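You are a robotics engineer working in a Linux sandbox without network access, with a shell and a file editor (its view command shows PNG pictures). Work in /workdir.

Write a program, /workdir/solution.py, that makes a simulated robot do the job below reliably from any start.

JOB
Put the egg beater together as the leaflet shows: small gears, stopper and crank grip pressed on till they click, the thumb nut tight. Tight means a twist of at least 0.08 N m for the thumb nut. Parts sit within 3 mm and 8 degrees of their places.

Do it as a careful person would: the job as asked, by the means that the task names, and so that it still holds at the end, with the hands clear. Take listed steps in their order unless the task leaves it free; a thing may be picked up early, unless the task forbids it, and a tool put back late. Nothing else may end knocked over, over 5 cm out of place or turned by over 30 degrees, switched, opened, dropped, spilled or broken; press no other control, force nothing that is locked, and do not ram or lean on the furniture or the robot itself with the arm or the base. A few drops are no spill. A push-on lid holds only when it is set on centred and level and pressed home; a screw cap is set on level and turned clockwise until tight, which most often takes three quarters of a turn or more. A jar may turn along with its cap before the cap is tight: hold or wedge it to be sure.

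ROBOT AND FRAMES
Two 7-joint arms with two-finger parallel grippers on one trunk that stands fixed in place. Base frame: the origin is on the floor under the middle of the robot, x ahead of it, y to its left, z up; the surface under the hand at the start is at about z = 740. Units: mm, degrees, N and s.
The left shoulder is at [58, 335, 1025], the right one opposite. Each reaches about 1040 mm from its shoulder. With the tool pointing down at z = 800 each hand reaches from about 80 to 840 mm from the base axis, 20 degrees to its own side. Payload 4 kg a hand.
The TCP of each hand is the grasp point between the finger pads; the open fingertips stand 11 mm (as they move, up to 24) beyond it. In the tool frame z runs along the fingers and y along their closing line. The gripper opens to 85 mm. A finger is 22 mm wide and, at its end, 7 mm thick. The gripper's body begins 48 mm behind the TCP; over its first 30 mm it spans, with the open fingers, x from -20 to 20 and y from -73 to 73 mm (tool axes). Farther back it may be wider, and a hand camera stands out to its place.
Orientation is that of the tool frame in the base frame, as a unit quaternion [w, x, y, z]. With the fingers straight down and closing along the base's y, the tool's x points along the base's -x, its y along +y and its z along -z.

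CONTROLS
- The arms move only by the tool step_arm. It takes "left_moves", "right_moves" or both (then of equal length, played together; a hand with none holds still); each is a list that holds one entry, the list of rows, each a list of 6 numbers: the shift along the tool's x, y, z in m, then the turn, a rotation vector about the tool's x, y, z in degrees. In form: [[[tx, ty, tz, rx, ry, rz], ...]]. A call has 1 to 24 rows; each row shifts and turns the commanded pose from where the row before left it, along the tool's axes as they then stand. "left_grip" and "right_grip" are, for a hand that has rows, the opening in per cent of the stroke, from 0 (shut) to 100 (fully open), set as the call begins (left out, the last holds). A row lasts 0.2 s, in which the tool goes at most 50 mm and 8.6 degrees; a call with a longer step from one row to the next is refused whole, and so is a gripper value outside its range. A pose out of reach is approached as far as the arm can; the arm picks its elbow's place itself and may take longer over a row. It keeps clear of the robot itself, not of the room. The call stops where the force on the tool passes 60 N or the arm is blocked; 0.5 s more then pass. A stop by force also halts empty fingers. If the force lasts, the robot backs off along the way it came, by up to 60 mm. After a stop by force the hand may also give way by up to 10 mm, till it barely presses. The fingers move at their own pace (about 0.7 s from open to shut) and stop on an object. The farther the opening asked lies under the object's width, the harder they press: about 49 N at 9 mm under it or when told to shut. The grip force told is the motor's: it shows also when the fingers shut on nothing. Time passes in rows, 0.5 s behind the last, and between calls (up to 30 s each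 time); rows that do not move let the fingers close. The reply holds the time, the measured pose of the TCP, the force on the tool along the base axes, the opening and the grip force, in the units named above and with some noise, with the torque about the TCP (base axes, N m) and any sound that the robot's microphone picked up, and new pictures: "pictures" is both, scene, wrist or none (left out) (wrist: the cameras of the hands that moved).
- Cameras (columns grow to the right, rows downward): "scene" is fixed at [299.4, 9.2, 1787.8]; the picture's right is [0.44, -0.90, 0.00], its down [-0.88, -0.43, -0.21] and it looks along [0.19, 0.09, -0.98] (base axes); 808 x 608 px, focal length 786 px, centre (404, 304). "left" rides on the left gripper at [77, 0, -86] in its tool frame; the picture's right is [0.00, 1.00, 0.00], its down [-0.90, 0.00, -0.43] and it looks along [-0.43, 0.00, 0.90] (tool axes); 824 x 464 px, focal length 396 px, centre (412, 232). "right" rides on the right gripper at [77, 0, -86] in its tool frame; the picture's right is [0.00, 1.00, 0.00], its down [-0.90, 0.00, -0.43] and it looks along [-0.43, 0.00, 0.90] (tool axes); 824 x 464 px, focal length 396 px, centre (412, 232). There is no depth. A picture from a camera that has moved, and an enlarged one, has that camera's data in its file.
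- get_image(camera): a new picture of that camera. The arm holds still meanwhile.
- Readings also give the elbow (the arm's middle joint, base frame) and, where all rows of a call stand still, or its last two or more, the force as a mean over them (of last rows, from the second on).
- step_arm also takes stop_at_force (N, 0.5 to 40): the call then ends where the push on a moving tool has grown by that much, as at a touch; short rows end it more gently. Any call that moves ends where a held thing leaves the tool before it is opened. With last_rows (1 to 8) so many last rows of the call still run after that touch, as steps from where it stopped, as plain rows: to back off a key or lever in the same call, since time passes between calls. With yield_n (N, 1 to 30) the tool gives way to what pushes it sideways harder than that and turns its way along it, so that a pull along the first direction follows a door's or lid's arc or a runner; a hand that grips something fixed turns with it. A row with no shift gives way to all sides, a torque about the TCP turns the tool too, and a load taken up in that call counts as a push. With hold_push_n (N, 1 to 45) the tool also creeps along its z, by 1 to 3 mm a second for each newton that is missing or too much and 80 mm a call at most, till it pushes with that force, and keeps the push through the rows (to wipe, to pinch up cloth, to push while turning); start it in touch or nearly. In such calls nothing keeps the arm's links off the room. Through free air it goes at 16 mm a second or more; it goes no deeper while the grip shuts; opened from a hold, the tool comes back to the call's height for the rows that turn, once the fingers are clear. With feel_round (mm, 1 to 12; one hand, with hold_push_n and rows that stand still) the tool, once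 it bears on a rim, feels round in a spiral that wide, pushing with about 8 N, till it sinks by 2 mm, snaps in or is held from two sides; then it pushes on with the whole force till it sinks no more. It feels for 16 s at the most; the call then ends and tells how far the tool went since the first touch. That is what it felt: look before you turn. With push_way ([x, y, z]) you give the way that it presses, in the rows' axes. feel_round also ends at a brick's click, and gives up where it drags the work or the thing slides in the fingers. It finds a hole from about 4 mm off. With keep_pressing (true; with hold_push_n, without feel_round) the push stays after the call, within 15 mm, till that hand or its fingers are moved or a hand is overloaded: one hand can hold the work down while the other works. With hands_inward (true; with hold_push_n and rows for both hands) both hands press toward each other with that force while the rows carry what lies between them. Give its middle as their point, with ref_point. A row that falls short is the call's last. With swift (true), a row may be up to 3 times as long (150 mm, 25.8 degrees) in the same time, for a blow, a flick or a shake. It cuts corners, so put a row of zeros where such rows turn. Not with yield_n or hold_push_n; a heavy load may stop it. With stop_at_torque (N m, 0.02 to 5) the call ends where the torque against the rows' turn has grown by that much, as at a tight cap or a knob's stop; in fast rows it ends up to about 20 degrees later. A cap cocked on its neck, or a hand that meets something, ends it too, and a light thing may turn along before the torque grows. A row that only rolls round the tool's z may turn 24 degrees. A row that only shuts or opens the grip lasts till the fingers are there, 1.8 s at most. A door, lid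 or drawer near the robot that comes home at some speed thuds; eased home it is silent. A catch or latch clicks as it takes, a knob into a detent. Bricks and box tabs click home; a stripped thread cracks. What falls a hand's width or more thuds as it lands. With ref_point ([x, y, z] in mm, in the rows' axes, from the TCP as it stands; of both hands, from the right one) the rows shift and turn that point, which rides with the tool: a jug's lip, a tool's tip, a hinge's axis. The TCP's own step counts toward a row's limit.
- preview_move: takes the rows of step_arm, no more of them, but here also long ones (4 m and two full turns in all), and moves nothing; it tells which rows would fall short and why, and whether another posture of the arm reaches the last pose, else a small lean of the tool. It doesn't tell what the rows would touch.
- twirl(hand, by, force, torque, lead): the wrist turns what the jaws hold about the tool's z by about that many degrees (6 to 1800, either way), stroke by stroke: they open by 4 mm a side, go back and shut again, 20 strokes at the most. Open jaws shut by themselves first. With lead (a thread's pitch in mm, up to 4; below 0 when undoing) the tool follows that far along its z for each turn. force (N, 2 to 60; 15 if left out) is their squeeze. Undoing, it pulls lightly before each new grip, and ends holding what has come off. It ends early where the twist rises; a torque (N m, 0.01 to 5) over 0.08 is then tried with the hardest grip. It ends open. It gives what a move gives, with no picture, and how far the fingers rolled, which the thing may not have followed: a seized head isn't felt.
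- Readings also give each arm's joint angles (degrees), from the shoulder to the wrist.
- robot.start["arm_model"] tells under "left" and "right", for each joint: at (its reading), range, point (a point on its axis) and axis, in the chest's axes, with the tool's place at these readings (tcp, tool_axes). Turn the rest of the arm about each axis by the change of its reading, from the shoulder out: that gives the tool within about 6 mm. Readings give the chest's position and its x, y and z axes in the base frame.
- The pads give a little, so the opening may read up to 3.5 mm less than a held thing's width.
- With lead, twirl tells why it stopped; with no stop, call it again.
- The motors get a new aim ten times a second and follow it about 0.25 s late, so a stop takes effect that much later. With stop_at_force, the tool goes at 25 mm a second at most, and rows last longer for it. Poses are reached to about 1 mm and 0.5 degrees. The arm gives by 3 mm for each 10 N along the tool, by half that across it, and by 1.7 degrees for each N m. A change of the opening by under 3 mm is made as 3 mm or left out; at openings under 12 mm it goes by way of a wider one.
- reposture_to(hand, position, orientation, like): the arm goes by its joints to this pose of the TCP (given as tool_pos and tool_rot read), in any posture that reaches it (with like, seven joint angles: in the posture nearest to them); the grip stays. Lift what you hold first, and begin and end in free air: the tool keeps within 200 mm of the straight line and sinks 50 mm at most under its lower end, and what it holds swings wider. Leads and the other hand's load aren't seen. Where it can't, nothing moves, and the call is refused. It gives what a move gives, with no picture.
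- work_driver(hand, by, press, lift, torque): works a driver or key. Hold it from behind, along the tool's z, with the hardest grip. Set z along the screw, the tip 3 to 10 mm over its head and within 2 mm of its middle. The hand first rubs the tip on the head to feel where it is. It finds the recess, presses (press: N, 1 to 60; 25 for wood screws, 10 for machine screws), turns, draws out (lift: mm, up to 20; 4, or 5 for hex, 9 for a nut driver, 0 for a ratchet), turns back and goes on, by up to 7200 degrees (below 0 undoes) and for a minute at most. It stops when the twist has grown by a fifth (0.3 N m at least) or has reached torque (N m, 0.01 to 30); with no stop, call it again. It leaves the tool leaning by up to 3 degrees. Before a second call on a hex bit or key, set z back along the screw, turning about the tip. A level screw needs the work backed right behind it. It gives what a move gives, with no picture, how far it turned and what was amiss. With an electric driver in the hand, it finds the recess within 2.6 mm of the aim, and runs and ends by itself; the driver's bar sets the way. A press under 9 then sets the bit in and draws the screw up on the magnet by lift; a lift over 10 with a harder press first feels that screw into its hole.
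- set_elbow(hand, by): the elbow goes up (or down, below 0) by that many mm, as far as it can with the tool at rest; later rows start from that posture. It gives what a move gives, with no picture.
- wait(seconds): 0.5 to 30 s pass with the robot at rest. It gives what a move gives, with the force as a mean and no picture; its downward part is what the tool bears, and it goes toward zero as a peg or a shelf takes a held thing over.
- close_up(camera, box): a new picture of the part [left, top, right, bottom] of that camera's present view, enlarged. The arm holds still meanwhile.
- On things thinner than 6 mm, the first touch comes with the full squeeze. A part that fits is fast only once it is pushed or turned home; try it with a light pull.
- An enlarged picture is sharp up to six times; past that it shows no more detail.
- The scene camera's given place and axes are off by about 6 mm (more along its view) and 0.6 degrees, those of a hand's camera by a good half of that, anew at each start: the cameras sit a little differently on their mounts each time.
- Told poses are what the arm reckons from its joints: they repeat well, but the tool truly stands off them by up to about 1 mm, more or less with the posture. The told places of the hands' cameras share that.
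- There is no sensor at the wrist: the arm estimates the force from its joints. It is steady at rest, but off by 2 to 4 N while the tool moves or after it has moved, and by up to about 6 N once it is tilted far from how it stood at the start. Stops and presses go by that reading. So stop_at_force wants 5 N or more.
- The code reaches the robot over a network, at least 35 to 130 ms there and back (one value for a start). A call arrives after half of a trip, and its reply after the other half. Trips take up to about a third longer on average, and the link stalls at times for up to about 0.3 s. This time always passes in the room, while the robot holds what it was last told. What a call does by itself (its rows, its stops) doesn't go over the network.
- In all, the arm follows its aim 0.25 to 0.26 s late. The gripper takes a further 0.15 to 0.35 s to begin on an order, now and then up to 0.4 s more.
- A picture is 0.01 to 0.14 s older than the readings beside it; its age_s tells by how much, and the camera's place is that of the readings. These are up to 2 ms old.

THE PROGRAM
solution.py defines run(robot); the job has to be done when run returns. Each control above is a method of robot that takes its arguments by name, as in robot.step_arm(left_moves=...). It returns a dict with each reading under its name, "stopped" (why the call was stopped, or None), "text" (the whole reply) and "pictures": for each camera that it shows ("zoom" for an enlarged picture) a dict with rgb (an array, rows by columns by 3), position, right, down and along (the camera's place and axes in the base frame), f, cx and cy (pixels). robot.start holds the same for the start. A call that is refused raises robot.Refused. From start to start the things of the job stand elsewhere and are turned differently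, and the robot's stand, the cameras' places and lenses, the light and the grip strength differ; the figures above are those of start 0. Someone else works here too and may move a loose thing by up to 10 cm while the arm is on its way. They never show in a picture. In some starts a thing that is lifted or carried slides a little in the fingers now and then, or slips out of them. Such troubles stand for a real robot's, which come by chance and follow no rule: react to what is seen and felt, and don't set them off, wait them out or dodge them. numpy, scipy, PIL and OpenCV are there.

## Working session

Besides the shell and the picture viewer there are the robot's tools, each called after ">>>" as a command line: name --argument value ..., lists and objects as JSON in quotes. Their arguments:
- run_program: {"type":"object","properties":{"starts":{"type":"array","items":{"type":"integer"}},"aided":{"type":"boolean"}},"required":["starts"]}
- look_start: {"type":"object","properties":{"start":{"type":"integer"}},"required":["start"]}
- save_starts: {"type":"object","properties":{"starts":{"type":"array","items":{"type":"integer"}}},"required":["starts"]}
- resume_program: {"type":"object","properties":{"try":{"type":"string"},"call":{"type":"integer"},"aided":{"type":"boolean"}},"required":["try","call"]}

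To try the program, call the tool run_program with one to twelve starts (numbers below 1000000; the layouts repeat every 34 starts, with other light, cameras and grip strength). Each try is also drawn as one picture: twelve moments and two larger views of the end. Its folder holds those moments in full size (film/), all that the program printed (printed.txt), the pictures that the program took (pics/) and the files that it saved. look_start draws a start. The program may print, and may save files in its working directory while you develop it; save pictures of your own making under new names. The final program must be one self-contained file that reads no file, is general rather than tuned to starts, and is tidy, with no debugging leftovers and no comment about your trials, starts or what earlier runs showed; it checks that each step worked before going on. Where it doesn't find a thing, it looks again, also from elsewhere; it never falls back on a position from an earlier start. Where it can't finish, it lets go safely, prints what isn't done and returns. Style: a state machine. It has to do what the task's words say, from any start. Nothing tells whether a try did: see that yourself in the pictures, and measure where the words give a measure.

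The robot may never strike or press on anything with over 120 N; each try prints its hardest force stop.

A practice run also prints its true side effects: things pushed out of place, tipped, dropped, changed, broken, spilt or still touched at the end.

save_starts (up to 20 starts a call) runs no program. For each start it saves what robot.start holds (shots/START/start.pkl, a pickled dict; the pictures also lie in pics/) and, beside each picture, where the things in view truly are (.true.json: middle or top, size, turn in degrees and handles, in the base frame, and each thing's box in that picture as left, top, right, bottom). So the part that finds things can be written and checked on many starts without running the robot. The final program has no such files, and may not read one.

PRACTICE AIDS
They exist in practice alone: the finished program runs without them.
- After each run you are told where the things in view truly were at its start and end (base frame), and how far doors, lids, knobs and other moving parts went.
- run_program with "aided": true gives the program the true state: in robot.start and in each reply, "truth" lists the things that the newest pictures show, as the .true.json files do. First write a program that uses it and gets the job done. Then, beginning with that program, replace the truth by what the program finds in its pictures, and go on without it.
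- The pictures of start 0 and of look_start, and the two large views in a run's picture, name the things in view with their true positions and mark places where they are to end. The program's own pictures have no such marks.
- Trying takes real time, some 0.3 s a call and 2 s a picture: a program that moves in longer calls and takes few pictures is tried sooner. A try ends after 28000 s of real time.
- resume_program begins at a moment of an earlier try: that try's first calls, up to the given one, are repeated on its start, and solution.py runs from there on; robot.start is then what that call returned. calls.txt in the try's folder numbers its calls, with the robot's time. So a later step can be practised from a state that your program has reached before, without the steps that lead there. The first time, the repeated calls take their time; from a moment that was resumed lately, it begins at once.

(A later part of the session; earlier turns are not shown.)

```bash
cd /workdir && cat src/80_steps.py src/72_lookout.py src/70_views.py
```

```text
# ---------------------------------------------------------------------------
# The leaflet's steps
# ---------------------------------------------------------------------------

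@dataclass(eq=False)
class Step:
    """A part and its seat, which is a point of the part that an earlier step has put on.

    Heights count from the seat: the part first passes its host at entry, must find its way in at mouth, and comes
    to rest at rest. It is spun against the deck by spin and any multiple of period, and is loose sideways by play.
    """
    name: str
    kind: Kind
    host: "Step" = None
    seat: tuple = (0, 0, 0)
    entry: float = 0.0
    mouth: float = 0.0
    rest: float = 0.0
    play: float = 0.0
    spin: float = 0.0
    period: int = 15
    fastening: str = ""

    part: Thing = None
    done: bool = False
    engaged: bool = False
    tight: bool = False
    fastenings_tried: int = 0
    setbacks: int = 0
    grasps_tried: list = field(default_factory=list)

    @property
    def catch(self):
        """Below this height the part has found its way in."""
        return max(self.rest + 1.3, self.mouth - 2.5)

    @property
    def clicked(self):
        return self.engaged and self.fastening == "press"


def leaflet_steps():
    tub = Step("tub", TUB, done=True)
    deck = Step("deck on the tub", DECK, tub, (0, 0, DECK_OVER_TUB), 7.0, 6.0, play=2.0, period=180)
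    whisks = [Step(f"{which} whisk in its hole", WHISK, deck, (x, 0, 0), 62.0, 5.0)
              for which, x in (("first", WHISK_X), ("second", -WHISK_X))]
    gears = [Step(f"{which} small gear pressed on", GEAR, whisk, (0, 0, 4), 12.0, 12.0,
                  spin=15.0, period=30, fastening="press") for which, whisk in zip(("first", "second"), whisks)]
    stopper = Step("stopper pressed in", STOPPER, deck, (*FILLER, -5), 5.0, 5.0, fastening="press")
    wheel = Step("crank wheel on the post", WHEEL, deck, (0, 0, 4), 37.7, 27.7, period=360)
    collar = Step("collar on the post", COLLAR, deck, (0, 0, 23.4), 18.3, 8.3)
    nut = Step("thumb nut tight", NUT, deck, (0, 0, 32), 9.7, 9.7, rest=7.1, fastening="screw")
    grip = Step("crank grip pressed on", GRIP, wheel, (CRANK_LENGTH, 0, 20), 12.9, 12.9, fastening="press")
    return [tub, deck, *whisks, *gears, stopper, wheel, collar, nut, grip]


class Work:
    """The steps, and where what they have built stands."""

    def __init__(self, world, lookout):
        self.world, self.lookout = world, lookout
        self.steps = leaflet_steps()

    @property
    def base(self):
        """The top of the work: the deck once it is on, and the tub before."""
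        tub, deck = self.steps[:2]
        return deck.part if deck.done else tub.part

    def step_for(self, kind):
        return next(step for step in self.steps if step.kind is kind)

    def seat(self, step, like=None):
        """Where a step's part belongs; with like, spun as near to that pose as it may be."""
        seat = Pose(step.host.part.pose.apply(step.seat), self.base.pose.spun(step.spin).R)
        if like is None:
            return seat
        turned = bearing((seat.R.T @ like.R)[:, 0])
        return seat.spun(turned - wrap(turned, step.period) * bool(step.kind.shape.spin_period))

    def offset(self, step):
        """How far a step's part is beside its seat, and how far above it."""
        x, y, z = step.part.pose.p - self.seat(step).p
        return math.hypot(x, y), z

    def has_caught(self, step):
        """Whether a step's part stands upright on the way down to its seat."""
        aside, height = self.offset(step)
        highest = max(step.catch + 0.7, step.rest + 3.2)
        return aside < 2.4 + 1.5 * step.play and -3.0 < height < highest and step.part.pose.tilt < 7.0

    def is_home(self, step):
        steepest = min(5.0, math.degrees(2.5 / step.kind.shape.radius))
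        return self.has_caught(step) and self.offset(step)[1] < 2.2 and step.part.pose.tilt < steepest

    def build_in(self, step):
        pose = step.part.pose
        step.part.pose = Pose((*pose.p[:2], self.seat(step).p[2]), frame(UP, pose.R[:, 0]))
        step.done = step.part.built_in = step.host.part.built_in = True
        if step.kind is GEAR:
            self.join(step.host, step)

    def join(self, whisk, gear):
        """From now on a whisk and the gear that is pressed on it are one part."""
        whisk.kind, whisk.spin, whisk.period = GEARED_WHISK, gear.spin, gear.period
        whisk.part.kind, whisk.part.pose = GEARED_WHISK, gear.part.pose.raised(-gear.seat[2])
        self.world.things.remove(gear.part)
        self.steps.remove(gear)

    def free_whisks(self):
        """The steps of the whisks that only lie in their holes, as the crank wheel is not yet over them."""
        covered = self.step_for(WHEEL).done
        return [step for step in self.steps if step.done and step.kind in (WHISK, GEARED_WHISK) and not covered]

    def screens(self, but, also=None):
        things = [step.part for step in self.steps[1:] if step.done] + [also]
        return [(thing.shape, thing.pose) for thing in things if thing not in (but, None)]

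    def move(self, pose, rider=None):
        """Take it that the base is at a pose, with all that is built and a part that sits on it."""
        spin = turn(UP, pose.yaw - self.base.pose.yaw)
        change = Pose(pose.p - spin @ self.base.pose.p, spin)
        for thing in [step.part for step in self.steps if step.done] + [rider] * (rider is not None):
            thing.pose = change @ thing.pose

    def track(self, views, rider=None, held=None):
        """Follow the deck as it is nudged about; tell whether the pictures show it."""
        deck = self.base
        if deck.kind is not DECK:
            return True
        start, screens = deck.pose.raised(MAT + DECK_OVER_TUB - deck.pose.p[2]), self.screens(deck, rider or held)
        pose, _ = fit_closely(deck.shape, start, views, 5.0, LEVEL, screens, 5)
        pose, merit = fit(deck.shape, pose, views, 1.5, UPRIGHT, screens)
        if merit > PLAIN:
            self.move(pose, rider)
        return merit > PLAIN

    def track_host(self, step, views):
        """Follow the part that carries a step's seat, which has some play on the deck."""
        host = step.host.part
        if host is not self.base:
            pose, merit = fit_closely(host.shape, host.pose, views, 2.5, LEVEL, self.screens(host, step.part), 4)
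            if merit > (0.7 if host.kind is WHEEL else LIKELY):
                if np.linalg.norm(pose.apply(step.seat) - host.pose.apply(step.seat)) < 4.0:
                    host.pose = pose

    def track_crank(self, views, rider=None):
        """Follow the crank wheel as it turns on its post; as one tooth looks like the next, try several."""
        step, grip = self.step_for(WHEEL), self.step_for(GRIP)
        if step.done:
            wheel, screens = step.part, self.screens(step.part, rider)
            found = [fit(wheel.shape, wheel.pose.spun(a), views, 1.5, LEVEL, screens) for a in range(-45, 46, 3)]
            pose, merit = max(found, key=lambda result: result[1] - 0.001 * result[0].angle(wheel.pose))
            if merit > PLAIN:
                wheel.pose = pose
            if grip.done:
                grip.part.pose = self.seat(grip)

    def crank_turn(self):
        """How far the crank points away from where the leaflet shows it."""
        return wrap(self.step_for(WHEEL).part.pose.yaw - self.base.pose.yaw, 360)

    def has_risen(self, view, held):
        """Whether a picture shows the deck lifted along with a held part."""
        deck = self.base
        pose, merit = fit_closely(deck.shape, deck.pose, [view], 7.0, FREE, self.screens(deck, held))
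        return merit > PLAIN and pose.apply(deck.pose.local(held.pose.p))[2] - held.pose.p[2] > 1.8

    def find(self, rider=None):
        """Look for the deck from farther off, as it has been moved."""
        deck = self.base
        if deck.kind is DECK:
            views = self.lookout.views_round(deck, distance=230.0)
            poses = [deck.pose.spun(a) for a in range(-60, 61, 3)]
            plate, merit = find_large(PLATE, poses, level_shifts(130, 130, 6), views)
            if merit > PLAIN:
                self.move(plate.pose, rider)
            if not self.track(views, rider):
                raise Trouble("the deck is not to be seen level on the tub")


# ---------------------------------------------------------------------------
# Keeping the world up to date with the hands' cameras
# ---------------------------------------------------------------------------

class Lookout:
    FIRST_LOOKS = ((570, 150), (570, -120), (420, 0), (680, 0))
    SWEEP = ((-120, 170), (-20, 370), (140, 150))
    SWEEP_OFFSETS = ((0, 0), (90, -90), (-70, 80), (60, 110))
    SWEEP_DISTANCE = 420.0
    CALIBRATION_LOOKS = ((0, 0, -90, 300), (30, 180, -90, 240), (30, 90, -30, 220), (0, 0, 0, 260),
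                         (30, 180, 60, 220), (30, 270, -150, 260), (15, 0, -120, 200))

    def __init__(self, world, arms):
        self.world, self.arms = world, arms
        self.views = []
        self.sweeps = 0

    def arms_for(self, point):
        """The arms: an empty one first, else the one on the point's side."""
        return sorted(self.arms, key=lambda arm: (arm.load is not None, np.linalg.norm(arm.shoulder - point)))

    def look_down(self, arm, point):
        move_to_view(arm, point, self.SWEEP_DISTANCE, overhead)
        self.views.append(arm.look())

    def find_mat(self):
        for x, y in self.FIRST_LOOKS:
            self.look_down(self.arms[0], np.array([x, y, MAT]))
            if len(self.views) > 1:
                poses = [Pose((520, -30, TABLE)).spun(a) for a in range(-10, 11, 2)]
                mat, merit = find_large(MAT_KIND, poses, level_shifts(180, 240, 8), self.views)
                if merit > LIKELY:
                    self.world.things.append(mat)
                    return
        raise Trouble("the mat is not to be seen")

    def sweep(self):
        """Look down on all of the work area, each time from other places."""
        mat = self.world.the(MAT_KIND)
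        ahead, aside = self.SWEEP_OFFSETS[self.sweeps % len(self.SWEEP_OFFSETS)]
        self.sweeps += 1
        for arm in self.arms:
            for x, y in self.SWEEP:
                with contextlib.suppress(OutOfReach):
                    self.look_down(arm, mat.pose.apply((x + ahead, (y + aside) * arm.outward, MAT_THICKNESS)))
            own = [view for view in self.views if view.lens is arm.lens]
            if own:
                learn_cast(own, mat)

    def find_anew(self, kind, poses, shifts, least=PLAIN):
        """Search the pictures for a large thing; what was known of it stands if it doesn't show."""
        known = self.world.the(kind)
        if known is not None and kind is not MAT_KIND:
            pose, merit = fit(kind.shape, known.pose, self.views, 10.0, LEVEL, tolerance=2.5)
            if merit > 0.8:
                known.pose = pose
                return
        found, merit = find_large(kind, poses, shifts, self.views)
        if merit > least and known is not None:
            known.pose = found.pose
        elif merit > least:
            self.world.things.append(found)

    def find_furnishings(self):
        """Find the large things that are not built in, and the mat anew now that its ends have been seen."""
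        mat = self.world.the(MAT_KIND)
        self.find_anew(MAT_KIND, [mat.pose], level_shifts(16, 160, 4), LIKELY)
        self.find_anew(LEAFLET, [(mat.pose @ Pose((240, 0, 0))).spun(a) for a in range(-14, 15, 2)],
                       level_shifts(56, 220, 7), LIKELY)
        for kind, height in ((STAND, MAT_THICKNESS), (DECK, MAT_THICKNESS + 11.0), (TUB, MAT_THICKNESS)):
            if not any(thing.built_in for thing in self.world.all(kind)):
                self.find_anew(kind, [mat.pose.raised(height).spun(a) for a in range(0, 180, 6)],
                               level_shifts(240, 400, 8))

    def survey(self):
        """Take the first look at the table."""
        self.world.things, self.views = [], []
        self.find_mat()
        for _ in self.SWEEP_OFFSETS:
            self.sweep()
            self.find_furnishings()
            if all(self.world.the(kind) for kind in (LEAFLET, STAND, DECK, TUB)):
                return
        if not (self.world.the(TUB) and (self.world.the(DECK) or self.world.the(STAND))):
            raise Trouble("the tub or the deck is not to be seen")

    def look_afresh(self, lost):
        """Sweep the table again; forget a lost part, and the other loose ones that are no longer where they were."""
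        self.views = []
        self.sweep()
        self.world.things = [thing for thing in self.world.things if thing.built_in or not thing.kind.holds
                             or (thing is not lost and self.still_shows(thing))]

    def still_shows(self, thing):
        views = best_views(self.views, thing.middle, self.world, (thing,))[:3]
        screens = self.world.screens(thing.middle, (thing,))
        return bool(views) and fit(thing.shape, thing.pose, views, 3.0, LEVEL, screens)[1] > PLAIN

    def calibrate(self, arm):
        """Learn how the arm's camera sits, from the deck or the stand."""
        targets = self.world.all(DECK) + self.world.all(STAND)
        for target in sorted(targets, key=lambda thing: np.linalg.norm(thing.pose.p - arm.shoulder)):
            views = []
            for slant, azimuth, roll, distance in self.CALIBRATION_LOOKS:
                with contextlib.suppress(OutOfReach):
                    move_to_view(arm, target.middle, distance, towards(slanted(slant, azimuth), roll), target)
                    views.append(arm.look())
            if len(views) > 4:
                pose, merit = calibrate(target.shape, target.pose, views)
                if merit > 0.7:
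                    target.pose = pose
                    return
                arm.lens.mount = Pose()
        raise Trouble(f"the {arm.side} camera could not be calibrated")

    def missing(self, wanted):
        """The kinds of wanted part that are not all known, the plainest first, and how many of each."""
        kinds = sorted(dict.fromkeys(wanted), key=lambda kind: (kind.colours == "grey", -kind.shape.radius))
        counts = [(kind, wanted.count(kind) - len(self.world.loose(kind))) for kind in kinds]
        return [(kind, count) for kind, count in counts if count > 0]

    def take_stock(self, wanted):
        """Find the wanted parts; look closely at doubtful ones, and again from elsewhere for missing ones."""
        phantoms = []
        self.find_furnishings()
        for sweep in range(len(self.SWEEP_OFFSETS) - 1):
            if sweep:
                self.sweep()
            doubtful = []
            for kind, count in self.missing(wanted):
                found = find_parts(kind, count, self.views, self.world, [p for p in phantoms if p.kind is kind])
                self.world.things += [thing for thing, _ in found]
                doubtful += [thing for thing, merit in found if merit < 0.8]
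            for thing in doubtful:
                if not self.inspect(thing, 15.0):
                    self.world.things.remove(thing)
                    phantoms.append(thing)
            if not self.missing(wanted):
                return

    def views_round(self, thing, spread=None, distance=175.0):
        """Pictures of a thing from two sides; with a spread, enlarged to that much round it."""
        views, point, size = [], thing.middle, thing.shape.radius
        for arm in self.arms_for(point):
            with contextlib.suppress(OutOfReach):
                while len(views) < 2:
                    move_to_view(arm, point, distance + size, apart_from(views), thing)
                    views.append(arm.look() if spread is None else arm.look(point, size + spread))
        if not views:
            raise OutOfReach(f"no camera can be brought to the {thing.kind.name}")
        return views

    def inspect(self, thing, spread):
        """Find out just how a loose part lies; tell whether it is there."""
        views = self.views_round(thing, spread)
        if thing.kind is DECK:
            pose, merit = fit_closely(thing.shape, thing.pose, views, 6.0, UPRIGHT, tries=3)
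            if merit > 0.75:
                thing.pose = pose
                return True
        found, merit = recognise(thing.kind, thing.middle, spread, views, self.world, (thing,))
        if merit > PLAIN:
            thing.pose = found.pose
        return merit > PLAIN


# ---------------------------------------------------------------------------
# Choosing where to look from
# ---------------------------------------------------------------------------

def slanted(slant, azimuth):
    """The unit vector that leans so many degrees from the vertical towards an azimuth."""
    return math.cos(math.radians(slant)) * UP + math.sin(math.radians(slant)) * heading(azimuth)


SIGHT_LINES = [UP] + [slanted(slant, azimuth) for slant in (15, 30, 45) for azimuth in range(0, 360, 30)]


def move_to_view(arm, point, distance, cost, thing=None):
    """Put the camera where it faces a point from that distance, or farther if it must; cost rates a camera's pose."""
    world, choices = arm.world, []
    for back, farther in itertools.product(SIGHT_LINES, (0.0, 50.0, 110.0) if thing else (0.0,)):
        eye = point + (distance + farther) * back
        hidden = 1.0 - (world.shows(thing, eye) if thing else world.in_sight(point[None], eye))
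        for roll in range(0, 360, 30):
            camera = Pose(eye, frame(-back, heading(roll)))
            tool = camera @ CAMERA_IN_TOOL.inverse()
            strain = arm.strain(tool)
            if strain < 0.95:
                effort = strain + angle_between(tool.axis, -UP) / 90 + tool.angle(arm.tool) / 200
                choices.append((cost(camera) + 6.0 * hidden + effort + farther / 35, tool))
    tries = 0
    for _, tool in sorted(choices, key=lambda choice: choice[0]):
        if world.clearance([tool], gripper_skin(round(STROKE)), (), Arm.TRAVEL_MARGIN)[0] >= Arm.TRAVEL_MARGIN:
            try:
                return arm.travel(tool, opening=STROKE if arm.load is None else None)
            except OutOfReach:
                tries += 1
                if tries == 3:
                    break
    raise OutOfReach(f"the {arm.side} camera cannot be brought over that place")


def overhead(camera):
    """Straight down, with the picture's top away from the robot."""
    return angle_between(camera.axis, -UP) / 12 + angle_between(camera.R[:, 0], heading(-90)) / 25


def towards(back, roll):
    """A cost that asks for a view from one direction, with the picture's right along a heading."""
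    return lambda camera: angle_between(-camera.axis, back) / 10 + angle_between(camera.R[:, 0], heading(roll)) / 25


def apart_from(views):
    """A cost that asks for a steep view well apart from some others."""
    def cost(camera):
        nearest = min((angle_between(camera.axis, view.camera.axis) for view in views), default=90.0)
        return max(0.0, 42.0 - nearest) / 6 + abs(angle_between(camera.axis, -UP) - 25.0) / 30
    return cost
```

```bash
cd /workdir && cat src/65_finding.py src/45_gripper.py src/50_world.py
```

```text
# ---------------------------------------------------------------------------
# Finding things in pictures
# ---------------------------------------------------------------------------

MAT_TINT = np.array([-0.20, -0.14])
# The range of each colour's depth, and of its hue.
COLOURS = {"red": (0.2, 9, -30, 33), "yellow": (0.6, 9, 66, 110), "wood": (0.15, 0.85, 33, 105),
           "grey": (0, 0.17, -180, 181)}
SURE, PLAIN, LIKELY = 0.88, 0.5, 0.3


def has_colour(tints, kind):
    depth = np.hypot(tints[..., 0], tints[..., 1])
    hue = np.degrees(np.arctan2(tints[..., 1], tints[..., 0]))
    ranges = (COLOURS[name] for name in kind.colours.split())
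    return np.any([(depth >= pale) & (depth < deep) & (hue >= first) & (hue < last)
                   for pale, deep, first, last in ranges], axis=0)


def learn_cast(views, mat):
    """Set a camera's grey point from the mat, whose own tint is known."""
    patch = mat.pose.apply(level_shifts(160, 355, 10) + UP * MAT_THICKNESS)
    views[0].lens.cast = np.median(np.vstack([view.sample(view.raw_tints, patch) for view in views]), axis=0) - MAT_TINT


def colour_share(thing, views):
    """In the two views that suit it best, how much of a thing shows in its own colour."""
    shares = []
    for view in views:
        tints = view.sample(view.raw_tints, thing.pose.apply(thing.shape.core)) - view.lens.cast
        if len(tints) > 10:
            shares.append(float(has_colour(tints, thing.kind).mean()))
    return float(np.mean(sorted(shares)[-2:] or [0.0]))


def find_large(kind, poses, shifts, views):
    """A large thing that stands level, and how well the pictures bear it out."""
    results = []
    for pose in scan(kind.shape, poses, shifts, views, 6.0, 5):
        for turned in (pose, pose.spun(180)) if kind is DECK else (pose,):
            results.append(fit(kind.shape, turned, views, 13.0, LEVEL, tolerance=2.5))
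    pose, merit = max(results, key=lambda result: result[1])
    return Thing(kind, pose), merit


def resting(shape, R, middle, floor):
    """The pose with that rotation whose middle is over a point and whose lowest point is on a floor."""
    p = np.array(middle, float) - R @ shape.middle
    p[2] = floor - (shape.hull @ R[2]).min()
    return Pose(p, R)


@functools.lru_cache(maxsize=None)
def attitudes(kind, tilts=None):
    """The ways that a part may lie: at some tilts, or at any."""
    period = kind.shape.spin_period
    spins = np.arange(0.0, period, 6.0 if tilts else 10.0) if period else (0.0,)
    steepest = {DECK: 40, WHEEL: 40, GEAR: 90, COLLAR: 90}.get(kind, 180)
    step = 8.0 if tilts else 15.0 if kind is WHISK else 18.0
    result = []
    for tilt in tilts or np.arange(0.0, steepest + 1, step):
        count = max(1, round(360 * math.sin(math.radians(tilt)) / step))
        result += [turn(heading(360 * k / count), tilt) @ turn(UP, spin) for k in range(count) for spin in spins]
    return result


def best_views(views, point, world, skip=()):
    """The views that show a point, the plainest first."""
    marks = point + ring(10.0, 0.0, 6)
    rated = []
    for view in views:
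        shown = (view.frames(marks, 8.0) & ~view.fingers_hide(marks)).mean()
        if shown > 0.8:
            shown *= world.in_sight(marks, view.camera.p, skip)
            rated.append((shown * view.f / np.linalg.norm(view.camera.p - point), view))
    rated.sort(key=lambda item: -item[0])
    return [view for worth, view in rated if worth > 0.4 * rated[0][0]]


def recognise(kind, near, spread, views, world, skip=()):
    """A part of this kind within spread of a place, whichever way it lies, and how well it fits.

    skip holds the part as it was thought to lie, if it has been seen before.
    """
    shape = kind.shape
    views = best_views(views, near, world, skip)[:4]
    if not views:
        return None, 0.0
    screens = world.screens(near, skip)
    slack = 0.1 * shape.radius ** 0.85 + 0.5 / float(views[0].scale(near))
    floors = world.floors_near(near)
    floors += [z for z in (thing.hull[:, 2].min() for thing in skip) if np.abs(np.subtract(floors, z)).min() > 3.0]
    floors.sort(key=lambda z: abs(z - near[2]))
    grid = level_shifts(spread, spread, slack)
    shifts = np.vstack([grid + UP * (floor - floors[0]) for floor in floors])

    def rated(pose, merit):
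        thing = Thing(kind, pose)
        merit *= min(1.0, 0.2 + colour_share(thing, views)) * min(1.0, 2.0 * evenness(shape, pose, views, screens))
        return thing, merit * math.exp(-(max(0.0, world.hovering(thing, skip) - 3.0) / 8.0) ** 2)

    def candidates(tilts, keep):
        poses = [resting(shape, R, near, floors[0]) for R in attitudes(kind, tilts)]
        return scan(shape, poses, shifts, views[:2], slack, keep, screens)

    usual = [rated(*fit(shape, pose, views, 2.2 * slack, LEVEL, screens)) for pose in candidates(kind.rests, 4)]
    others = [rated(*fit(shape, pose, views, 2.2 * slack, FREE, screens)) for pose in candidates(None, 6)]
    usual, other = (max(results, key=lambda result: result[1]) for results in (usual, others))
    results = [rated(*fit_closely(shape, thing.pose, views, 2.0 * slack, FREE, screens))
               for thing in (usual[0], other[0], *skip)]
    thing, merit = max(results, key=lambda result: result[1])
    if thing.pose.tilt < 4.0 and 0 in kind.rests:
        thing.pose = fit(shape, Pose(thing.pose.p, frame(UP, thing.pose.R[:, 0])), views, 1.0, UPRIGHT, screens)[0]
    return thing, merit


def colour_spots(kind, views, world):
    """Places where the pictures show a patch of a part's colour, and of about its size, that is not explained."""
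    area, lift = 2.0 * kind.shape.radius ** 2, min(0.45 * kind.shape.radius, 22.0)
    covered = any(deck.built_in for deck in world.all(DECK))
    places = []
    for view in views:
        known = [piece for thing in world.things if thing.kind not in (MAT_KIND, TUB) for piece in thing.pieces]
        mask = has_colour(view.tints, kind) & ~view.fingers & ~view.cover(known, 2)
        mask = cv2.morphologyEx(mask.astype(np.uint8), cv2.MORPH_OPEN, disc(2))
        _, _, stats, centres = cv2.connectedComponentsWithStats(mask)
        for size, centre in zip(stats[1:, cv2.CC_STAT_AREA], centres[1:]):
            low, high = (view.on_level(centre, z + lift) for z in (MAT, MAT + DECK_OVER_TUB))
            place = high if covered and world.shelf(high) else low
            share = size / float(view.scale(place)) ** 2 / area
            if 0.05 < share < 5.0 and world.in_work_area(place):
                places.append((math.exp(-abs(math.log(share / 0.7))), place))
    spots = []
    for worth, place in sorted(places, key=lambda item: -item[0]):
        spot = next((spot for spot in spots if np.linalg.norm(spot[1] - place) < 0.9 * kind.shape.radius), None)
        if spot is None:
            spots.append([worth, place])
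        else:
            spot[0] += worth
    return [place for _, place in sorted(spots, key=lambda spot: -spot[0])]


def outline_spots(kind, views, world, count):
    """Places where the pictures show the outline of a grey part standing upright."""
    mat = world.the(MAT_KIND)
    places = mat.pose.apply(level_shifts(*WORK_AREA, 2.5) + UP * (MAT_THICKNESS - 2.0))
    places = places[world.distances(places + 8.0 * UP, ground=False) > 8.0]
    for deck in world.all(DECK):
        places = np.vstack([places, deck.pose.apply(level_shifts(87, 60, 2.5))])
    return [pose.apply(kind.shape.middle) for pose in
            scan(kind.shape, [Pose(mat.pose.p)], places - mat.pose.p, views, 2.5, count)]


def find_parts(kind, wanted, views, world, phantoms=()):
    """Look all over the work area for loose parts of a kind, but not where phantoms were; each with its merit."""
    spots = colour_spots(kind, views, world)[:wanted + 4 + len(phantoms)]
    if kind.colours == "grey":
        spots = outline_spots(kind, views, world, 4 + len(phantoms)) + spots[:3]
    found, known = [], (*phantoms, *world.all(kind), *world.all(GEARED_WHISK))
    for spot in spots:
        if any(merit > SURE and np.linalg.norm(thing.middle - spot) < kind.shape.radius for thing, merit in found):
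            continue
        thing, merit = recognise(kind, spot, 0.45 * kind.shape.radius + 5.0, views, world)
        if merit < LIKELY or any(world.overlap(thing, other) for other in known):
            continue
        if not any(world.overlap(thing, other) for other, m in found if m >= merit):
            found = [(other, m) for other, m in found if not world.overlap(thing, other)] + [(thing, merit)]
        if sum(merit > SURE for _, merit in found) >= wanted:
            break
    return sorted(found, key=lambda item: -item[1])[:wanted]


# ---------------------------------------------------------------------------
# The gripper (tool frame)
# ---------------------------------------------------------------------------

STROKE = 85.0
PAD_WIDTH = 22.0
WRIST_TO_TCP = 309.0
FINGERS_DOWN = np.diag([-1.0, 1.0, -1.0])
CAMERA_IN_TOOL = Pose((77.0, 0.0, -86.0), frame((-0.4314, 0.0, 0.9021), (0.0, 1.0, 0.0)))


def fingertip(gap):
    """How far the fingertips stand beyond the TCP; they swing on links."""
    link = 57.15
    return 24.4 - link + math.sqrt(link ** 2 - (gap / 2 - 5.7) ** 2)


@functools.lru_cache(maxsize=64)
def finger_blocks(gap, play=0.0):
    """Boxes round both fingers, from their tips back to the knuckles, as they open from gap by play."""
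    inner, outer, tip = gap / 2, (gap + play) / 2, fingertip(gap)
    knuckle = float(np.interp(gap + play, (0.0, 34.0, STROKE), (63.0, 68.0, 75.0)))
    one = [((-11, inner, tip - 7), (11, outer + 7.5, tip)),
           ((-11, inner, tip - 38), (11, outer + 13, tip - 7)),
           ((-14, inner + 1, tip - 42), (14, outer + 22, tip - 27)),
           ((-20, inner - 2, tip - 62), (20, outer + 33, tip - 39)),
           ((-20, 0, -60), (20, (outer + 33 + knuckle) / 2, tip - 58)),
           ((-22, 0, -98), (22, knuckle, -48))]
    other = [((low[0], -high[1], low[2]), (high[0], -low[1], high[2])) for low, high in one]
    return np.array(one + other, float)


@functools.lru_cache(maxsize=None)
def gripper_skin(gap, play=0.0, inset=0.0):
    """Points all over the gripper, its camera and the wrist, whose outlines are drawn wide unless they are inset."""
    parts = [box_skin(low + inset, high - inset, 4.5 if high[0] < 12 else 11.0)
             for low, high in finger_blocks(gap, play)]
    housings = [((35, -16, -145), (100, 16, -83)), ((-59, -22, -127), (-30, 22, -83)),
                ((-40, -50, -172), (82, 50, -141))]
    parts += [box_skin(np.add(low, inset), np.subtract(high, inset), 14.0) for low, high in housings]
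    parts += [ring(40.0 - inset, z, 16) for z in (-88, -104, -122)]
    parts += [ring(50.0 - inset, z, 12) for z in range(-190, -380, -30)]
    return np.vstack(parts)


# ---------------------------------------------------------------------------
# What is known to be on the table, and how near the gripper comes to it
# ---------------------------------------------------------------------------

WORK_AREA = np.array([330.0, 490.0])


class World:
    def __init__(self):
        self.things = []

    def all(self, kind):
        return [thing for thing in self.things if thing.kind is kind]

    def loose(self, kind):
        return [thing for thing in self.all(kind) if not thing.built_in]

    def the(self, kind):
        return next(iter(self.all(kind)), None)

    @staticmethod
    @contextlib.contextmanager
    def supposing(thing, pose):
        real, thing.pose = thing.pose, pose
        try:
            yield
        finally:
            thing.pose = real

    def on_mat(self, points):
        return self.the(MAT_KIND).pose.local(points)

    def in_work_area(self, point):
        return bool(np.all(np.abs(self.on_mat(point)[:2]) < WORK_AREA))

    def floor(self, points):
        """The height of the mat or the table under each point."""
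        return np.where(np.all(np.abs(self.on_mat(points)[..., :2]) < MAT_HALF, axis=-1), MAT, TABLE)

    def shelf(self, point):
        """The height of the work's top if a point is over it, else None."""
        tub = self.the(TUB)
        if tub is not None and np.all(np.abs(tub.pose.local(point)[:2]) < (90, 63)):
            return MAT + DECK_OVER_TUB
        return None

    def floors_near(self, point):
        """The heights at which a part may rest near a point."""
        return sorted({*self.floor(point + ring(35.0, 0.0, 12)), self.shelf(point)} - {None})

    def trespass(self, points, near):
        """How deep points dip into the room beyond the mat's ends, where cloths and dishes lie, save near a place."""
        beyond = np.abs(self.on_mat(points)[:, 1]) - MAT_HALF[1] - 12.0
        depth = np.minimum(beyond, TABLE + 55.0 - points[:, 2])
        return float(np.max(depth[np.linalg.norm(points - near, axis=1) > 45.0], initial=0.0))

    def hovering(self, thing, skip=()):
        """How far a thing is from resting on anything, or how deep it is sunk in."""
        return abs(float(self.distances(thing.hull, (thing, *skip)).min()))

    @staticmethod
    def overlap(a, b):
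        return b.shape.distance(b.pose.local(a.pose.apply(a.shape.core))).min() < 0.0

    def distances(self, points, skip=(), ground=True, reach=30.0):
        """Distance (up to reach) from each point to the nearest thing."""
        nearest, (x, y, z) = np.full(len(points), reach), points.T.copy()
        if ground:
            nearest = np.minimum(nearest, z - TABLE)
        for thing in self.things:
            if thing in skip or (thing.kind is MAT_KIND and not ground):
                continue
            hull = thing.hull.T.copy()
            low, high = hull.min(axis=1) - reach, hull.max(axis=1) + reach
            near = np.flatnonzero((z < high[2]) & (x > low[0]) & (x < high[0]) & (y > low[1]) & (y < high[1]))
            if len(near):
                nearest[near] = np.minimum(nearest[near], thing.shape.distance(thing.pose.local(points[near])))
        return nearest

    def clearance(self, poses, skin, skip=(), reach=8.0):
        """For each pose, how near (up to reach) a skin of points that is put there comes to anything."""
        result = []
        for first in range(0, len(poses), 100):
            points = np.concatenate([pose.apply(skin) for pose in poses[first:first + 100]])
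            result.append(self.distances(points, skip, reach=reach).reshape(-1, len(skin)).min(axis=1))
        return np.concatenate(result) if result else np.zeros(0)

    def in_sight(self, points, eye, skip=()):
        """The share of the points that nothing hides from an eye there."""
        steps = np.arange(6.0, 170.0, 3.0)[:, None]
        trails = points[:, None] + steps * unit(eye - points)[:, None]
        free = self.distances(trails.reshape(-1, 3), skip, False, 1.0).reshape(len(points), -1) > 0.5
        return float(free.all(axis=1).mean())

    def shows(self, thing, eye):
        """The share of a thing that other things do not hide from an eye there."""
        hull = thing.hull
        return self.in_sight((hull[::max(1, len(hull) // 12)] + thing.middle) / 2, eye, (thing,))

    def screens(self, point, skip=()):
        """The things that may hide something at a point."""
        return [(thing.shape, thing.pose) for thing in self.things
                if thing not in skip and thing.kind not in (MAT_KIND, LEAFLET, TUB)
                and thing.shape.distance(thing.pose.local(point)) < 70]
```

```bash
cd /workdir && cat src/30_vision.py
```

```text
# ---------------------------------------------------------------------------
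# Pictures, and fitting shapes to the edges in them
# ---------------------------------------------------------------------------

DIRECTIONS = 8
EDGE_UNIT, UNSEEN = 120.0, -128
GREY_AND_TINTS = np.vstack([np.full(3, 1 / 3), 1.4 * (np.eye(3) - 1 / 3)])


def disc(radius):
    return cv2.getStructuringElement(cv2.MORPH_ELLIPSE, (2 * radius + 1, 2 * radius + 1))


class Lens:
    """What has been learnt about one camera: how it really sits, and the tint that it gives to grey."""

    def __init__(self):
        self.mount = Pose()
        self.cast = np.zeros(2)


class View:
    """A picture from a hand's camera."""

    def __init__(self, picture, lens, tool, gap):
        self.rgb = np.ascontiguousarray(picture["rgb"])
        axes = np.column_stack([picture["right"], picture["down"], picture["along"]])
        self.told = Pose(picture["position"], Rotation.from_matrix(axes).as_matrix())
        self.f = float(picture["f"])
        self.centre = np.array([picture["cx"], picture["cy"]], float) - 0.5
        self.size = np.array(self.rgb.shape[1::-1])
        self.lens, self.tool, self.gap = lens, tool, gap
        self.levels = []

    @property
    def camera(self):
        return self.told @ self.lens.mount

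    def project(self, points):
        q = self.camera.local(points)
        return self.centre + self.f * q[..., :2] / np.maximum(q[..., 2:], 1.0)

    def rays(self, pixels):
        flat = (np.asarray(pixels, float) - self.centre) / self.f
        return unit(np.concatenate([flat, np.ones_like(flat[..., :1])], axis=-1) @ self.camera.R.T)

    def on_level(self, pixels, z):
        """Where the pixels' rays meet the level plane at height z."""
        rays, eye = self.rays(pixels), self.camera.p
        return eye + rays * (z - eye[2]) / np.minimum(rays[..., 2:], -1e-3)

    def scale(self, point):
        """Pixels per mm at a point."""
        return self.f / np.maximum(self.camera.local(point)[..., 2], 1.0)

    def frames(self, points, border=3.0):
        pixels = self.project(points)
        return np.all((pixels > border) & (pixels < self.size - 1 - border), axis=-1)

    def fingers_hide(self, points):
        """Whether the camera's own fingers are in the way of each point."""
        column, row = np.clip(np.rint(self.project(points)), 0, self.size - 1).astype(int).T
        hidden = self.fingers[row, column]
        if hidden.any():
            eye = self.tool.local(self.camera.p)
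            rays = self.tool.local(points[hidden]) - eye + 1e-9
            a, b = np.transpose(finger_blocks(self.gap) - eye, (1, 2, 0))[..., None] / rays.T[:, None]
            enter, leave = np.minimum(a, b).max(axis=0), np.maximum(a, b).min(axis=0)
            hidden[hidden] = ((enter < leave) & (enter < 1.0) & (leave > 0.0)).any(axis=0)
        return hidden

    def cover(self, point_sets, grow=0):
        """A mask of the picture's pixels that the convex hulls of some sets of points take up."""
        mask = np.zeros(self.rgb.shape[:2], np.uint8)
        for points in point_sets:
            points = points[self.camera.local(points)[:, 2] > 5.0]
            if len(points) > 2:
                cv2.fillConvexPoly(mask, cv2.convexHull(np.rint(self.project(points)).astype(np.int32)), 1)
        return cv2.dilate(mask, disc(grow)) > 0

    def fingers(self):
        return self.cover([self.tool.apply(box_skin(low, high, 15.0)) for low, high in finger_blocks(self.gap)], 3)

    def raw_tints(self):
        """Per pixel, how much redder and how much yellower it is than it is green and blue."""
        red, green, blue = cv2.split(cv2.GaussianBlur(np.log(self.rgb.astype(np.float32) + 8.0), (0, 0), 1.0))
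        return np.dstack([red - green, green - blue]).astype(np.float16)

    @property
    def tints(self):
        return self.raw_tints - self.lens.cast.astype(np.float32)

    def sample(self, picture, points):
        """A picture's values at those points that are in the frame and not behind the fingers."""
        points = points[self.frames(points)]
        column, row = np.rint(self.project(points[~self.fingers_hide(points)])).astype(int).T
        return picture[row, column].astype(float)

    def level(self, n):
        """The picture at 1 / 2**n of its size, on a scale that evens out light and shade."""
        if not self.levels:
            self.levels.append(cv2.GaussianBlur(np.log(self.rgb.astype(np.float32) + 30.0), (0, 0), 0.8))
        while len(self.levels) <= n:
            self.levels.append(cv2.pyrDown(self.levels[-1]))
        return self.levels[n]

    @functools.lru_cache(maxsize=6)
    def edge_map(self, n, spread):
        """For each direction, how clearly an edge runs that way within spread of a pixel of level n."""
        slopes = [cv2.Sobel(self.level(n), cv2.CV_32F, *way, scale=0.25) for way in ((1, 0), (0, 1))]
        dx, dy = (cv2.transform(slope, GREY_AND_TINTS) for slope in slopes)
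        xx, yy, xy = (cv2.transform(a * b, np.ones((1, 4))) for a, b in ((dx, dx), (dy, dy), (dx, dy)))
        strength = np.hypot(xx - yy, 2 * xy)
        strength /= strength + 0.06 ** 2
        normal = 0.5 * np.arctan2(2 * xy, xx - yy)
        layers = np.stack([cv2.GaussianBlur(
            cv2.dilate(strength * cv2.pow(np.sin(normal - k * math.pi / DIRECTIONS), 12), disc(spread - 1)),
            (0, 0), 0.8) for k in range(DIRECTIONS)])
        layers -= 0.6 * layers.mean(axis=0)
        layers = np.rint(EDGE_UNIT * layers).astype(np.int8)
        layers[:, self.fingers[::2 ** n, ::2 ** n]] = UNSEEN
        return np.pad(layers, ((0, 0), (1, 1), (1, 1)), constant_values=UNSEEN)

    def edge_support(self, points, tangents, shifts, slack):
        """For each shift of some edge points, how much edge lies within slack (px), and how many of them show."""
        n = int(np.clip(math.floor(math.log2(max(slack, 1.0) / 1.5)), 0, 3))
        layers = self.edge_map(n, int(np.clip(round(slack / 2 ** n), 1, 6)))
        run = self.project(points + tangents) - self.project(points)
        layer = np.rint(np.arctan2(run[:, 1], run[:, 0]) * DIRECTIONS / np.pi).astype(np.int32) % DIRECTIONS
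        _, height, width = layers.shape
        left, top = (float(centre) / 2 ** n + 1.5 for centre in self.centre)
        points = self.camera.local(points).T.astype(np.float32)
        support, shown = [], []
        for some in np.array_split((shifts @ self.camera.R).astype(np.float32), 1 + len(shifts) // 1500):
            x, y, z = points[:, None] + some.T[..., None]
            zoom = self.f / 2 ** n / np.maximum(z, 1.0)
            column = np.clip(x * zoom + left, 0, width - 1).astype(np.int32)
            row = np.clip(y * zoom + top, 0, height - 1).astype(np.int32)
            answers = layers.take((layer * height + row) * width + column)
            seen = answers != UNSEEN
            support.append((answers * seen).sum(axis=1) / EDGE_UNIT)
            shown.append(seen.sum(axis=1))
        return np.concatenate(support), np.concatenate(shown)

    def search(self, pixels, normals, reach):
        """Offset (px) and strength of the most fitting edge along each normal, within reach (px)."""
        n = int(np.clip(math.ceil(math.log2(max(reach, 1.0) / 9.0)), 0, 4))
        span = int(max(3, math.ceil(reach / 2 ** n)))
        steps = np.arange(-span - 2, span + 3, dtype=np.float32)
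        across = np.array([-2.0, -1.0, 0.0, 1.0, 2.0])
        tangents = normals[:, ::-1] * [1, -1]
        grid = (pixels[:, None, None] / 2 ** n + steps[:, None, None] * normals[:, None, None]
                + across[:, None] * tangents[:, None, None]).astype(np.float32)
        strips = cv2.remap(self.level(n), grid.reshape(len(pixels), -1, 2), None, cv2.INTER_LINEAR,
                           borderMode=cv2.BORDER_REPLICATE)
        profile = strips.reshape(len(pixels), len(steps), len(across), 3).mean(axis=2)
        change = profile[:, 2:] - profile[:, :-2]
        grey = change.mean(axis=2, keepdims=True)
        slope = np.sqrt(grey[..., 0] ** 2 + 2.0 * ((change - grey) ** 2).sum(axis=2))
        before, here, after = slope[:, :-2], slope[:, 1:-1], slope[:, 2:]
        merit = np.where((here >= before) & (here > after), here / (here + 0.15), 0.0)
        merit *= np.exp(-0.5 * (steps[2:-2] / (0.7 * span)) ** 2)
        rows, best = np.arange(len(pixels)), merit.argmax(axis=1)
        a, b, c = before[rows, best], here[rows, best], after[rows, best]
        fine = np.clip(0.5 * (a - c) / np.minimum(a - 2 * b + c, -1e-6), -0.5, 0.5)
        return (steps[2:-2][best] + fine) * 2 ** n, np.where(merit[rows, best] > 0, b, 0.0)


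class Matches:
    """A shape's visible edge points in one view, with how far off (mm) the picture's edges lie."""

    FAINT = 0.03

    def __init__(self, view, shape, pose, reach, screens=()):
        camera = view.camera
        points, tangents = shape.contour(pose.local(camera.p))
        points, tangents = pose.apply(points), tangents @ pose.R.T
        planes = np.cross(unit(points - camera.p), tangents)
        keep = view.frames(points) & ~view.fingers_hide(points) & (np.linalg.norm(planes, axis=1) > 0.2)
        for other, place in screens:
            keep &= ~other.hides(place.local(points), place.local(camera.p))
        self.points, self.normals = points[keep], unit(planes[keep])
        self.offsets = self.strengths = np.zeros(0)
        self.pixel = 1.0
        if keep.any():
            flat = (self.normals @ camera.R)[:, :2]
            stretch = view.scale(self.points) / np.linalg.norm(flat, axis=1)
            self.pixel = 1.0 / float(np.median(stretch))
            found, self.strengths = view.search(view.project(self.points), unit(flat), reach / self.pixel)
            self.offsets = found / stretch
        self.reach = max(reach, 3.0 * self.pixel)

    def weights(self, left=None):
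        left = self.offsets if left is None else left
        return (self.strengths / (self.strengths + 3 * self.FAINT) * (self.strengths > self.FAINT / 2)
                / (1.0 + (left / (0.3 * self.reach)) ** 2) ** 2)

    def hits(self, tolerance):
        return (np.abs(self.offsets) < max(tolerance, 1.2 * self.pixel)) & (self.strengths > self.FAINT)


def motion_rows(points, normals, origin):
    """How the edge offsets answer a shift, and a turn about origin."""
    return np.hstack([normals, np.cross(points - origin, normals)])


def solve_edges(found, rows, stiffness, pull=0.0):
    """The step that best takes out the edge offsets, heeding stray ones less and less."""
    stacked, offsets = np.vstack(rows), np.concatenate([m.offsets for m in found])
    step = np.zeros(len(stiffness))
    for _ in range(3):
        w = np.concatenate([m.weights(m.offsets - r @ step) for m, r in zip(found, rows)])
        step = np.linalg.solve((stacked.T * w) @ stacked + stiffness, (stacked.T * w) @ offsets - pull)
    return step


FREE = np.eye(6)
UPRIGHT = FREE[:, [0, 1, 2, 5]]
LEVEL = FREE[:, [0, 1, 5]]


def across(view, pose):
    """The motions that one picture tells well: shifts across the line of sight, level ones by choice, and spin."""
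    shifts = unit(frame(pose.p - view.camera.p)[:, :2].T * (1.0, 1.0, 0.1))
    return np.column_stack([(*shifts[0], 0, 0, 0), (*shifts[1], 0, 0, 0), (0, 0, 0, *pose.axis)])


def fit(shape, pose, views, reach, freedom=FREE, screens=(), tolerance=0.25):
    """Move a shape onto the edges within reach of it; its pose, and the share of its edges that are borne out.

    Each view may sway a little from the others, as the arm stands off its told pose.
    """
    tolerance = max([tolerance] + [0.8 / float(view.scale(pose.p)) for view in views[:1]])
    count, own = len(views), freedom.shape[1]
    sway = np.zeros((count, 3))
    for reach in np.geomspace(max(reach, 1.5 * tolerance), 1.5 * tolerance, 7):
        found = [Matches(view, shape, pose.shifted(off), reach, screens) for view, off in zip(views, sway)]
        if sum(len(m.points) for m in found) < 12:
            return pose, 0.0
        rows = [np.hstack([motion_rows(m.points, m.normals, pose.p) @ freedom, np.kron(pick, m.normals)])
                for m, pick in zip(found, np.eye(count))]
        spring = 25.0 * reach ** 2 if count > 1 else 1e6
        stiffness = np.diag(np.concatenate([(0.02, 0.02, 0.02, 5, 5, 5) @ freedom ** 2, np.full(3 * count, spring)]))
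        step = solve_edges(found, rows, stiffness, np.concatenate([np.zeros(own), spring * sway.ravel()]))
        pose, sway = pose.nudged(freedom @ step[:own]), sway + step[own:].reshape(count, 3)
    hits = np.concatenate([Matches(view, shape, pose.shifted(off), 3 * tolerance, screens).hits(tolerance)
                           for view, off in zip(views, sway)])
    return pose, float(hits.sum()) / max(len(hits), 30)


def fit_closely(shape, pose, views, reach, freedom=FREE, screens=(), tries=10):
    """Fit again from poses round the first and round the best so far, as a fit may settle on a neighbouring edge."""
    chance = np.random.default_rng(0)
    spread = 0.45 * reach * np.repeat([1.0, 1.3 / shape.radius], 3)
    best, vain = fit(shape, pose, views, 0.4 * reach, freedom, screens), 0
    if best[1] < 0.9:
        best = max(best, fit(shape, pose, views, reach, freedom, screens), key=lambda result: result[1])
    while vain < tries and best[1] < 0.9:
        start = (best[0], pose)[vain % 2].nudged(spread * (freedom @ chance.normal(size=freedom.shape[1])))
        found = fit(shape, start, views, 0.7 * reach, freedom, screens)
        vain = 0 if found[1] > best[1] + 0.02 else vain + 1
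        best = max(best, found, key=lambda result: result[1])
    return best


def scan(shape, poses, shifts, views, slack, keep=4, screens=()):
    """Try each pose at each shift against the pictures' edges; the best few that differ, best first."""
    support, shown = np.zeros((2, len(poses), len(shifts)), np.float32)
    most = np.zeros((len(poses), 1))
    for view, (k, pose) in itertools.product(views, enumerate(poses)):
        eye = view.camera.p
        points, tangents = shape.contour(pose.local(eye), 150)
        points, tangents = pose.apply(points), tangents @ pose.R.T
        for other, place in screens:
            free = ~other.hides(place.local(points), place.local(eye))
            points, tangents = points[free], tangents[free]
        if len(points):
            answer = view.edge_support(points, tangents, shifts, slack * float(view.scale(poses[0].p)))
            support[k], shown[k], most[k] = support[k] + answer[0], shown[k] + answer[1], max(most[k, 0], len(points))
    ranked = []
    for pose, scores in zip(poses, support / (shown + 0.4 * most + 10)):
        for _ in range(max(2, keep // len(poses))):
            best = int(scores.argmax())
            ranked.append((scores[best], pose.shifted(shifts[best])))
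            scores[np.linalg.norm(shifts - shifts[best], axis=1) < 4 * slack] = -np.inf
    found = []
    for _, pose in sorted(ranked, key=lambda item: -item[0]):
        if len(found) < keep and not any(shape.alike(pose, other, 4 * slack) for other in found):
            found.append(pose)
    return found


def level_shifts(reach_x, reach_y, step):
    x, y = (step * np.arange(-round(reach / step), round(reach / step) + 1) for reach in (reach_x, reach_y))
    return np.stack(np.meshgrid(x, y, [0.0]), axis=-1).reshape(-1, 3)


def evenness(shape, pose, views, screens):
    """1 if the edges that bear a shape out run in all its directions, down to 0 if they run in only one."""
    found = [Matches(view, shape, pose, 1.5, screens) for view in views]
    normals, hits = np.vstack([m.normals for m in found]), np.concatenate([m.hits(0.5) for m in found])
    if not hits.any():
        return 0.0
    borne, whole = (n.T @ n / len(n) + 0.01 * np.eye(3) for n in (normals[hits], normals))
    return float(eigh(borne, whole, eigvals_only=True)[0])


def fit_held(shape, pose, view):
    """Fit a part in the fingers, in which it may slide and swivel; of like fits, the one that has moved least."""
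    swivel = np.concatenate([np.zeros(3), view.tool.R[:, 1]])
    freedom = np.column_stack([FREE[:, :3], swivel, (0, 0, 0, *pose.axis)])
    shifts = level_shifts(5, 5, 0.5) @ frame(pose.p - view.camera.p).T
    starts = scan(shape, [pose.nudged(swivel * angle) for angle in (0.0, -0.1, 0.1, -0.2, 0.2)], shifts, [view], 0.35)
    found = [fit_closely(shape, pose, [view], reach, freedom, tries=24) for reach in (2.0, 4.0, 8.0)]
    found += [fit_closely(shape, start, [view], 2.0, freedom) for start in starts]
    return max(found, key=lambda result: result[1] - 0.01 * result[0].distance(pose)
               - 0.004 * angle_between(result[0].axis, pose.axis))


def calibrate(shape, pose, views):
    """Correct the mount of the camera that took these views of one thing, which stands level at a known height."""
    lens = views[0].lens
    stiffness = np.diag([0.01, 0.01, 1.0, 0.05, 0.05, 0.05, 2e3, 2e3, 2e3])
    for reach in np.geomspace(16.0, 0.7, 16):
        found = [Matches(view, shape, pose, reach) for view in views]
        rows = [np.hstack([motion_rows(m.points, m.normals, pose.p) @ LEVEL,
                           -motion_rows(view.told.local(m.points), m.normals @ view.told.R, lens.mount.p)])
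                for view, m in zip(views, found)]
        step = solve_edges(found, rows, stiffness)
        pose, lens.mount = pose.nudged(LEVEL @ step[:3]), lens.mount.nudged(step[3:])
    return fit(shape, pose, views, 2.0, LEVEL)
```

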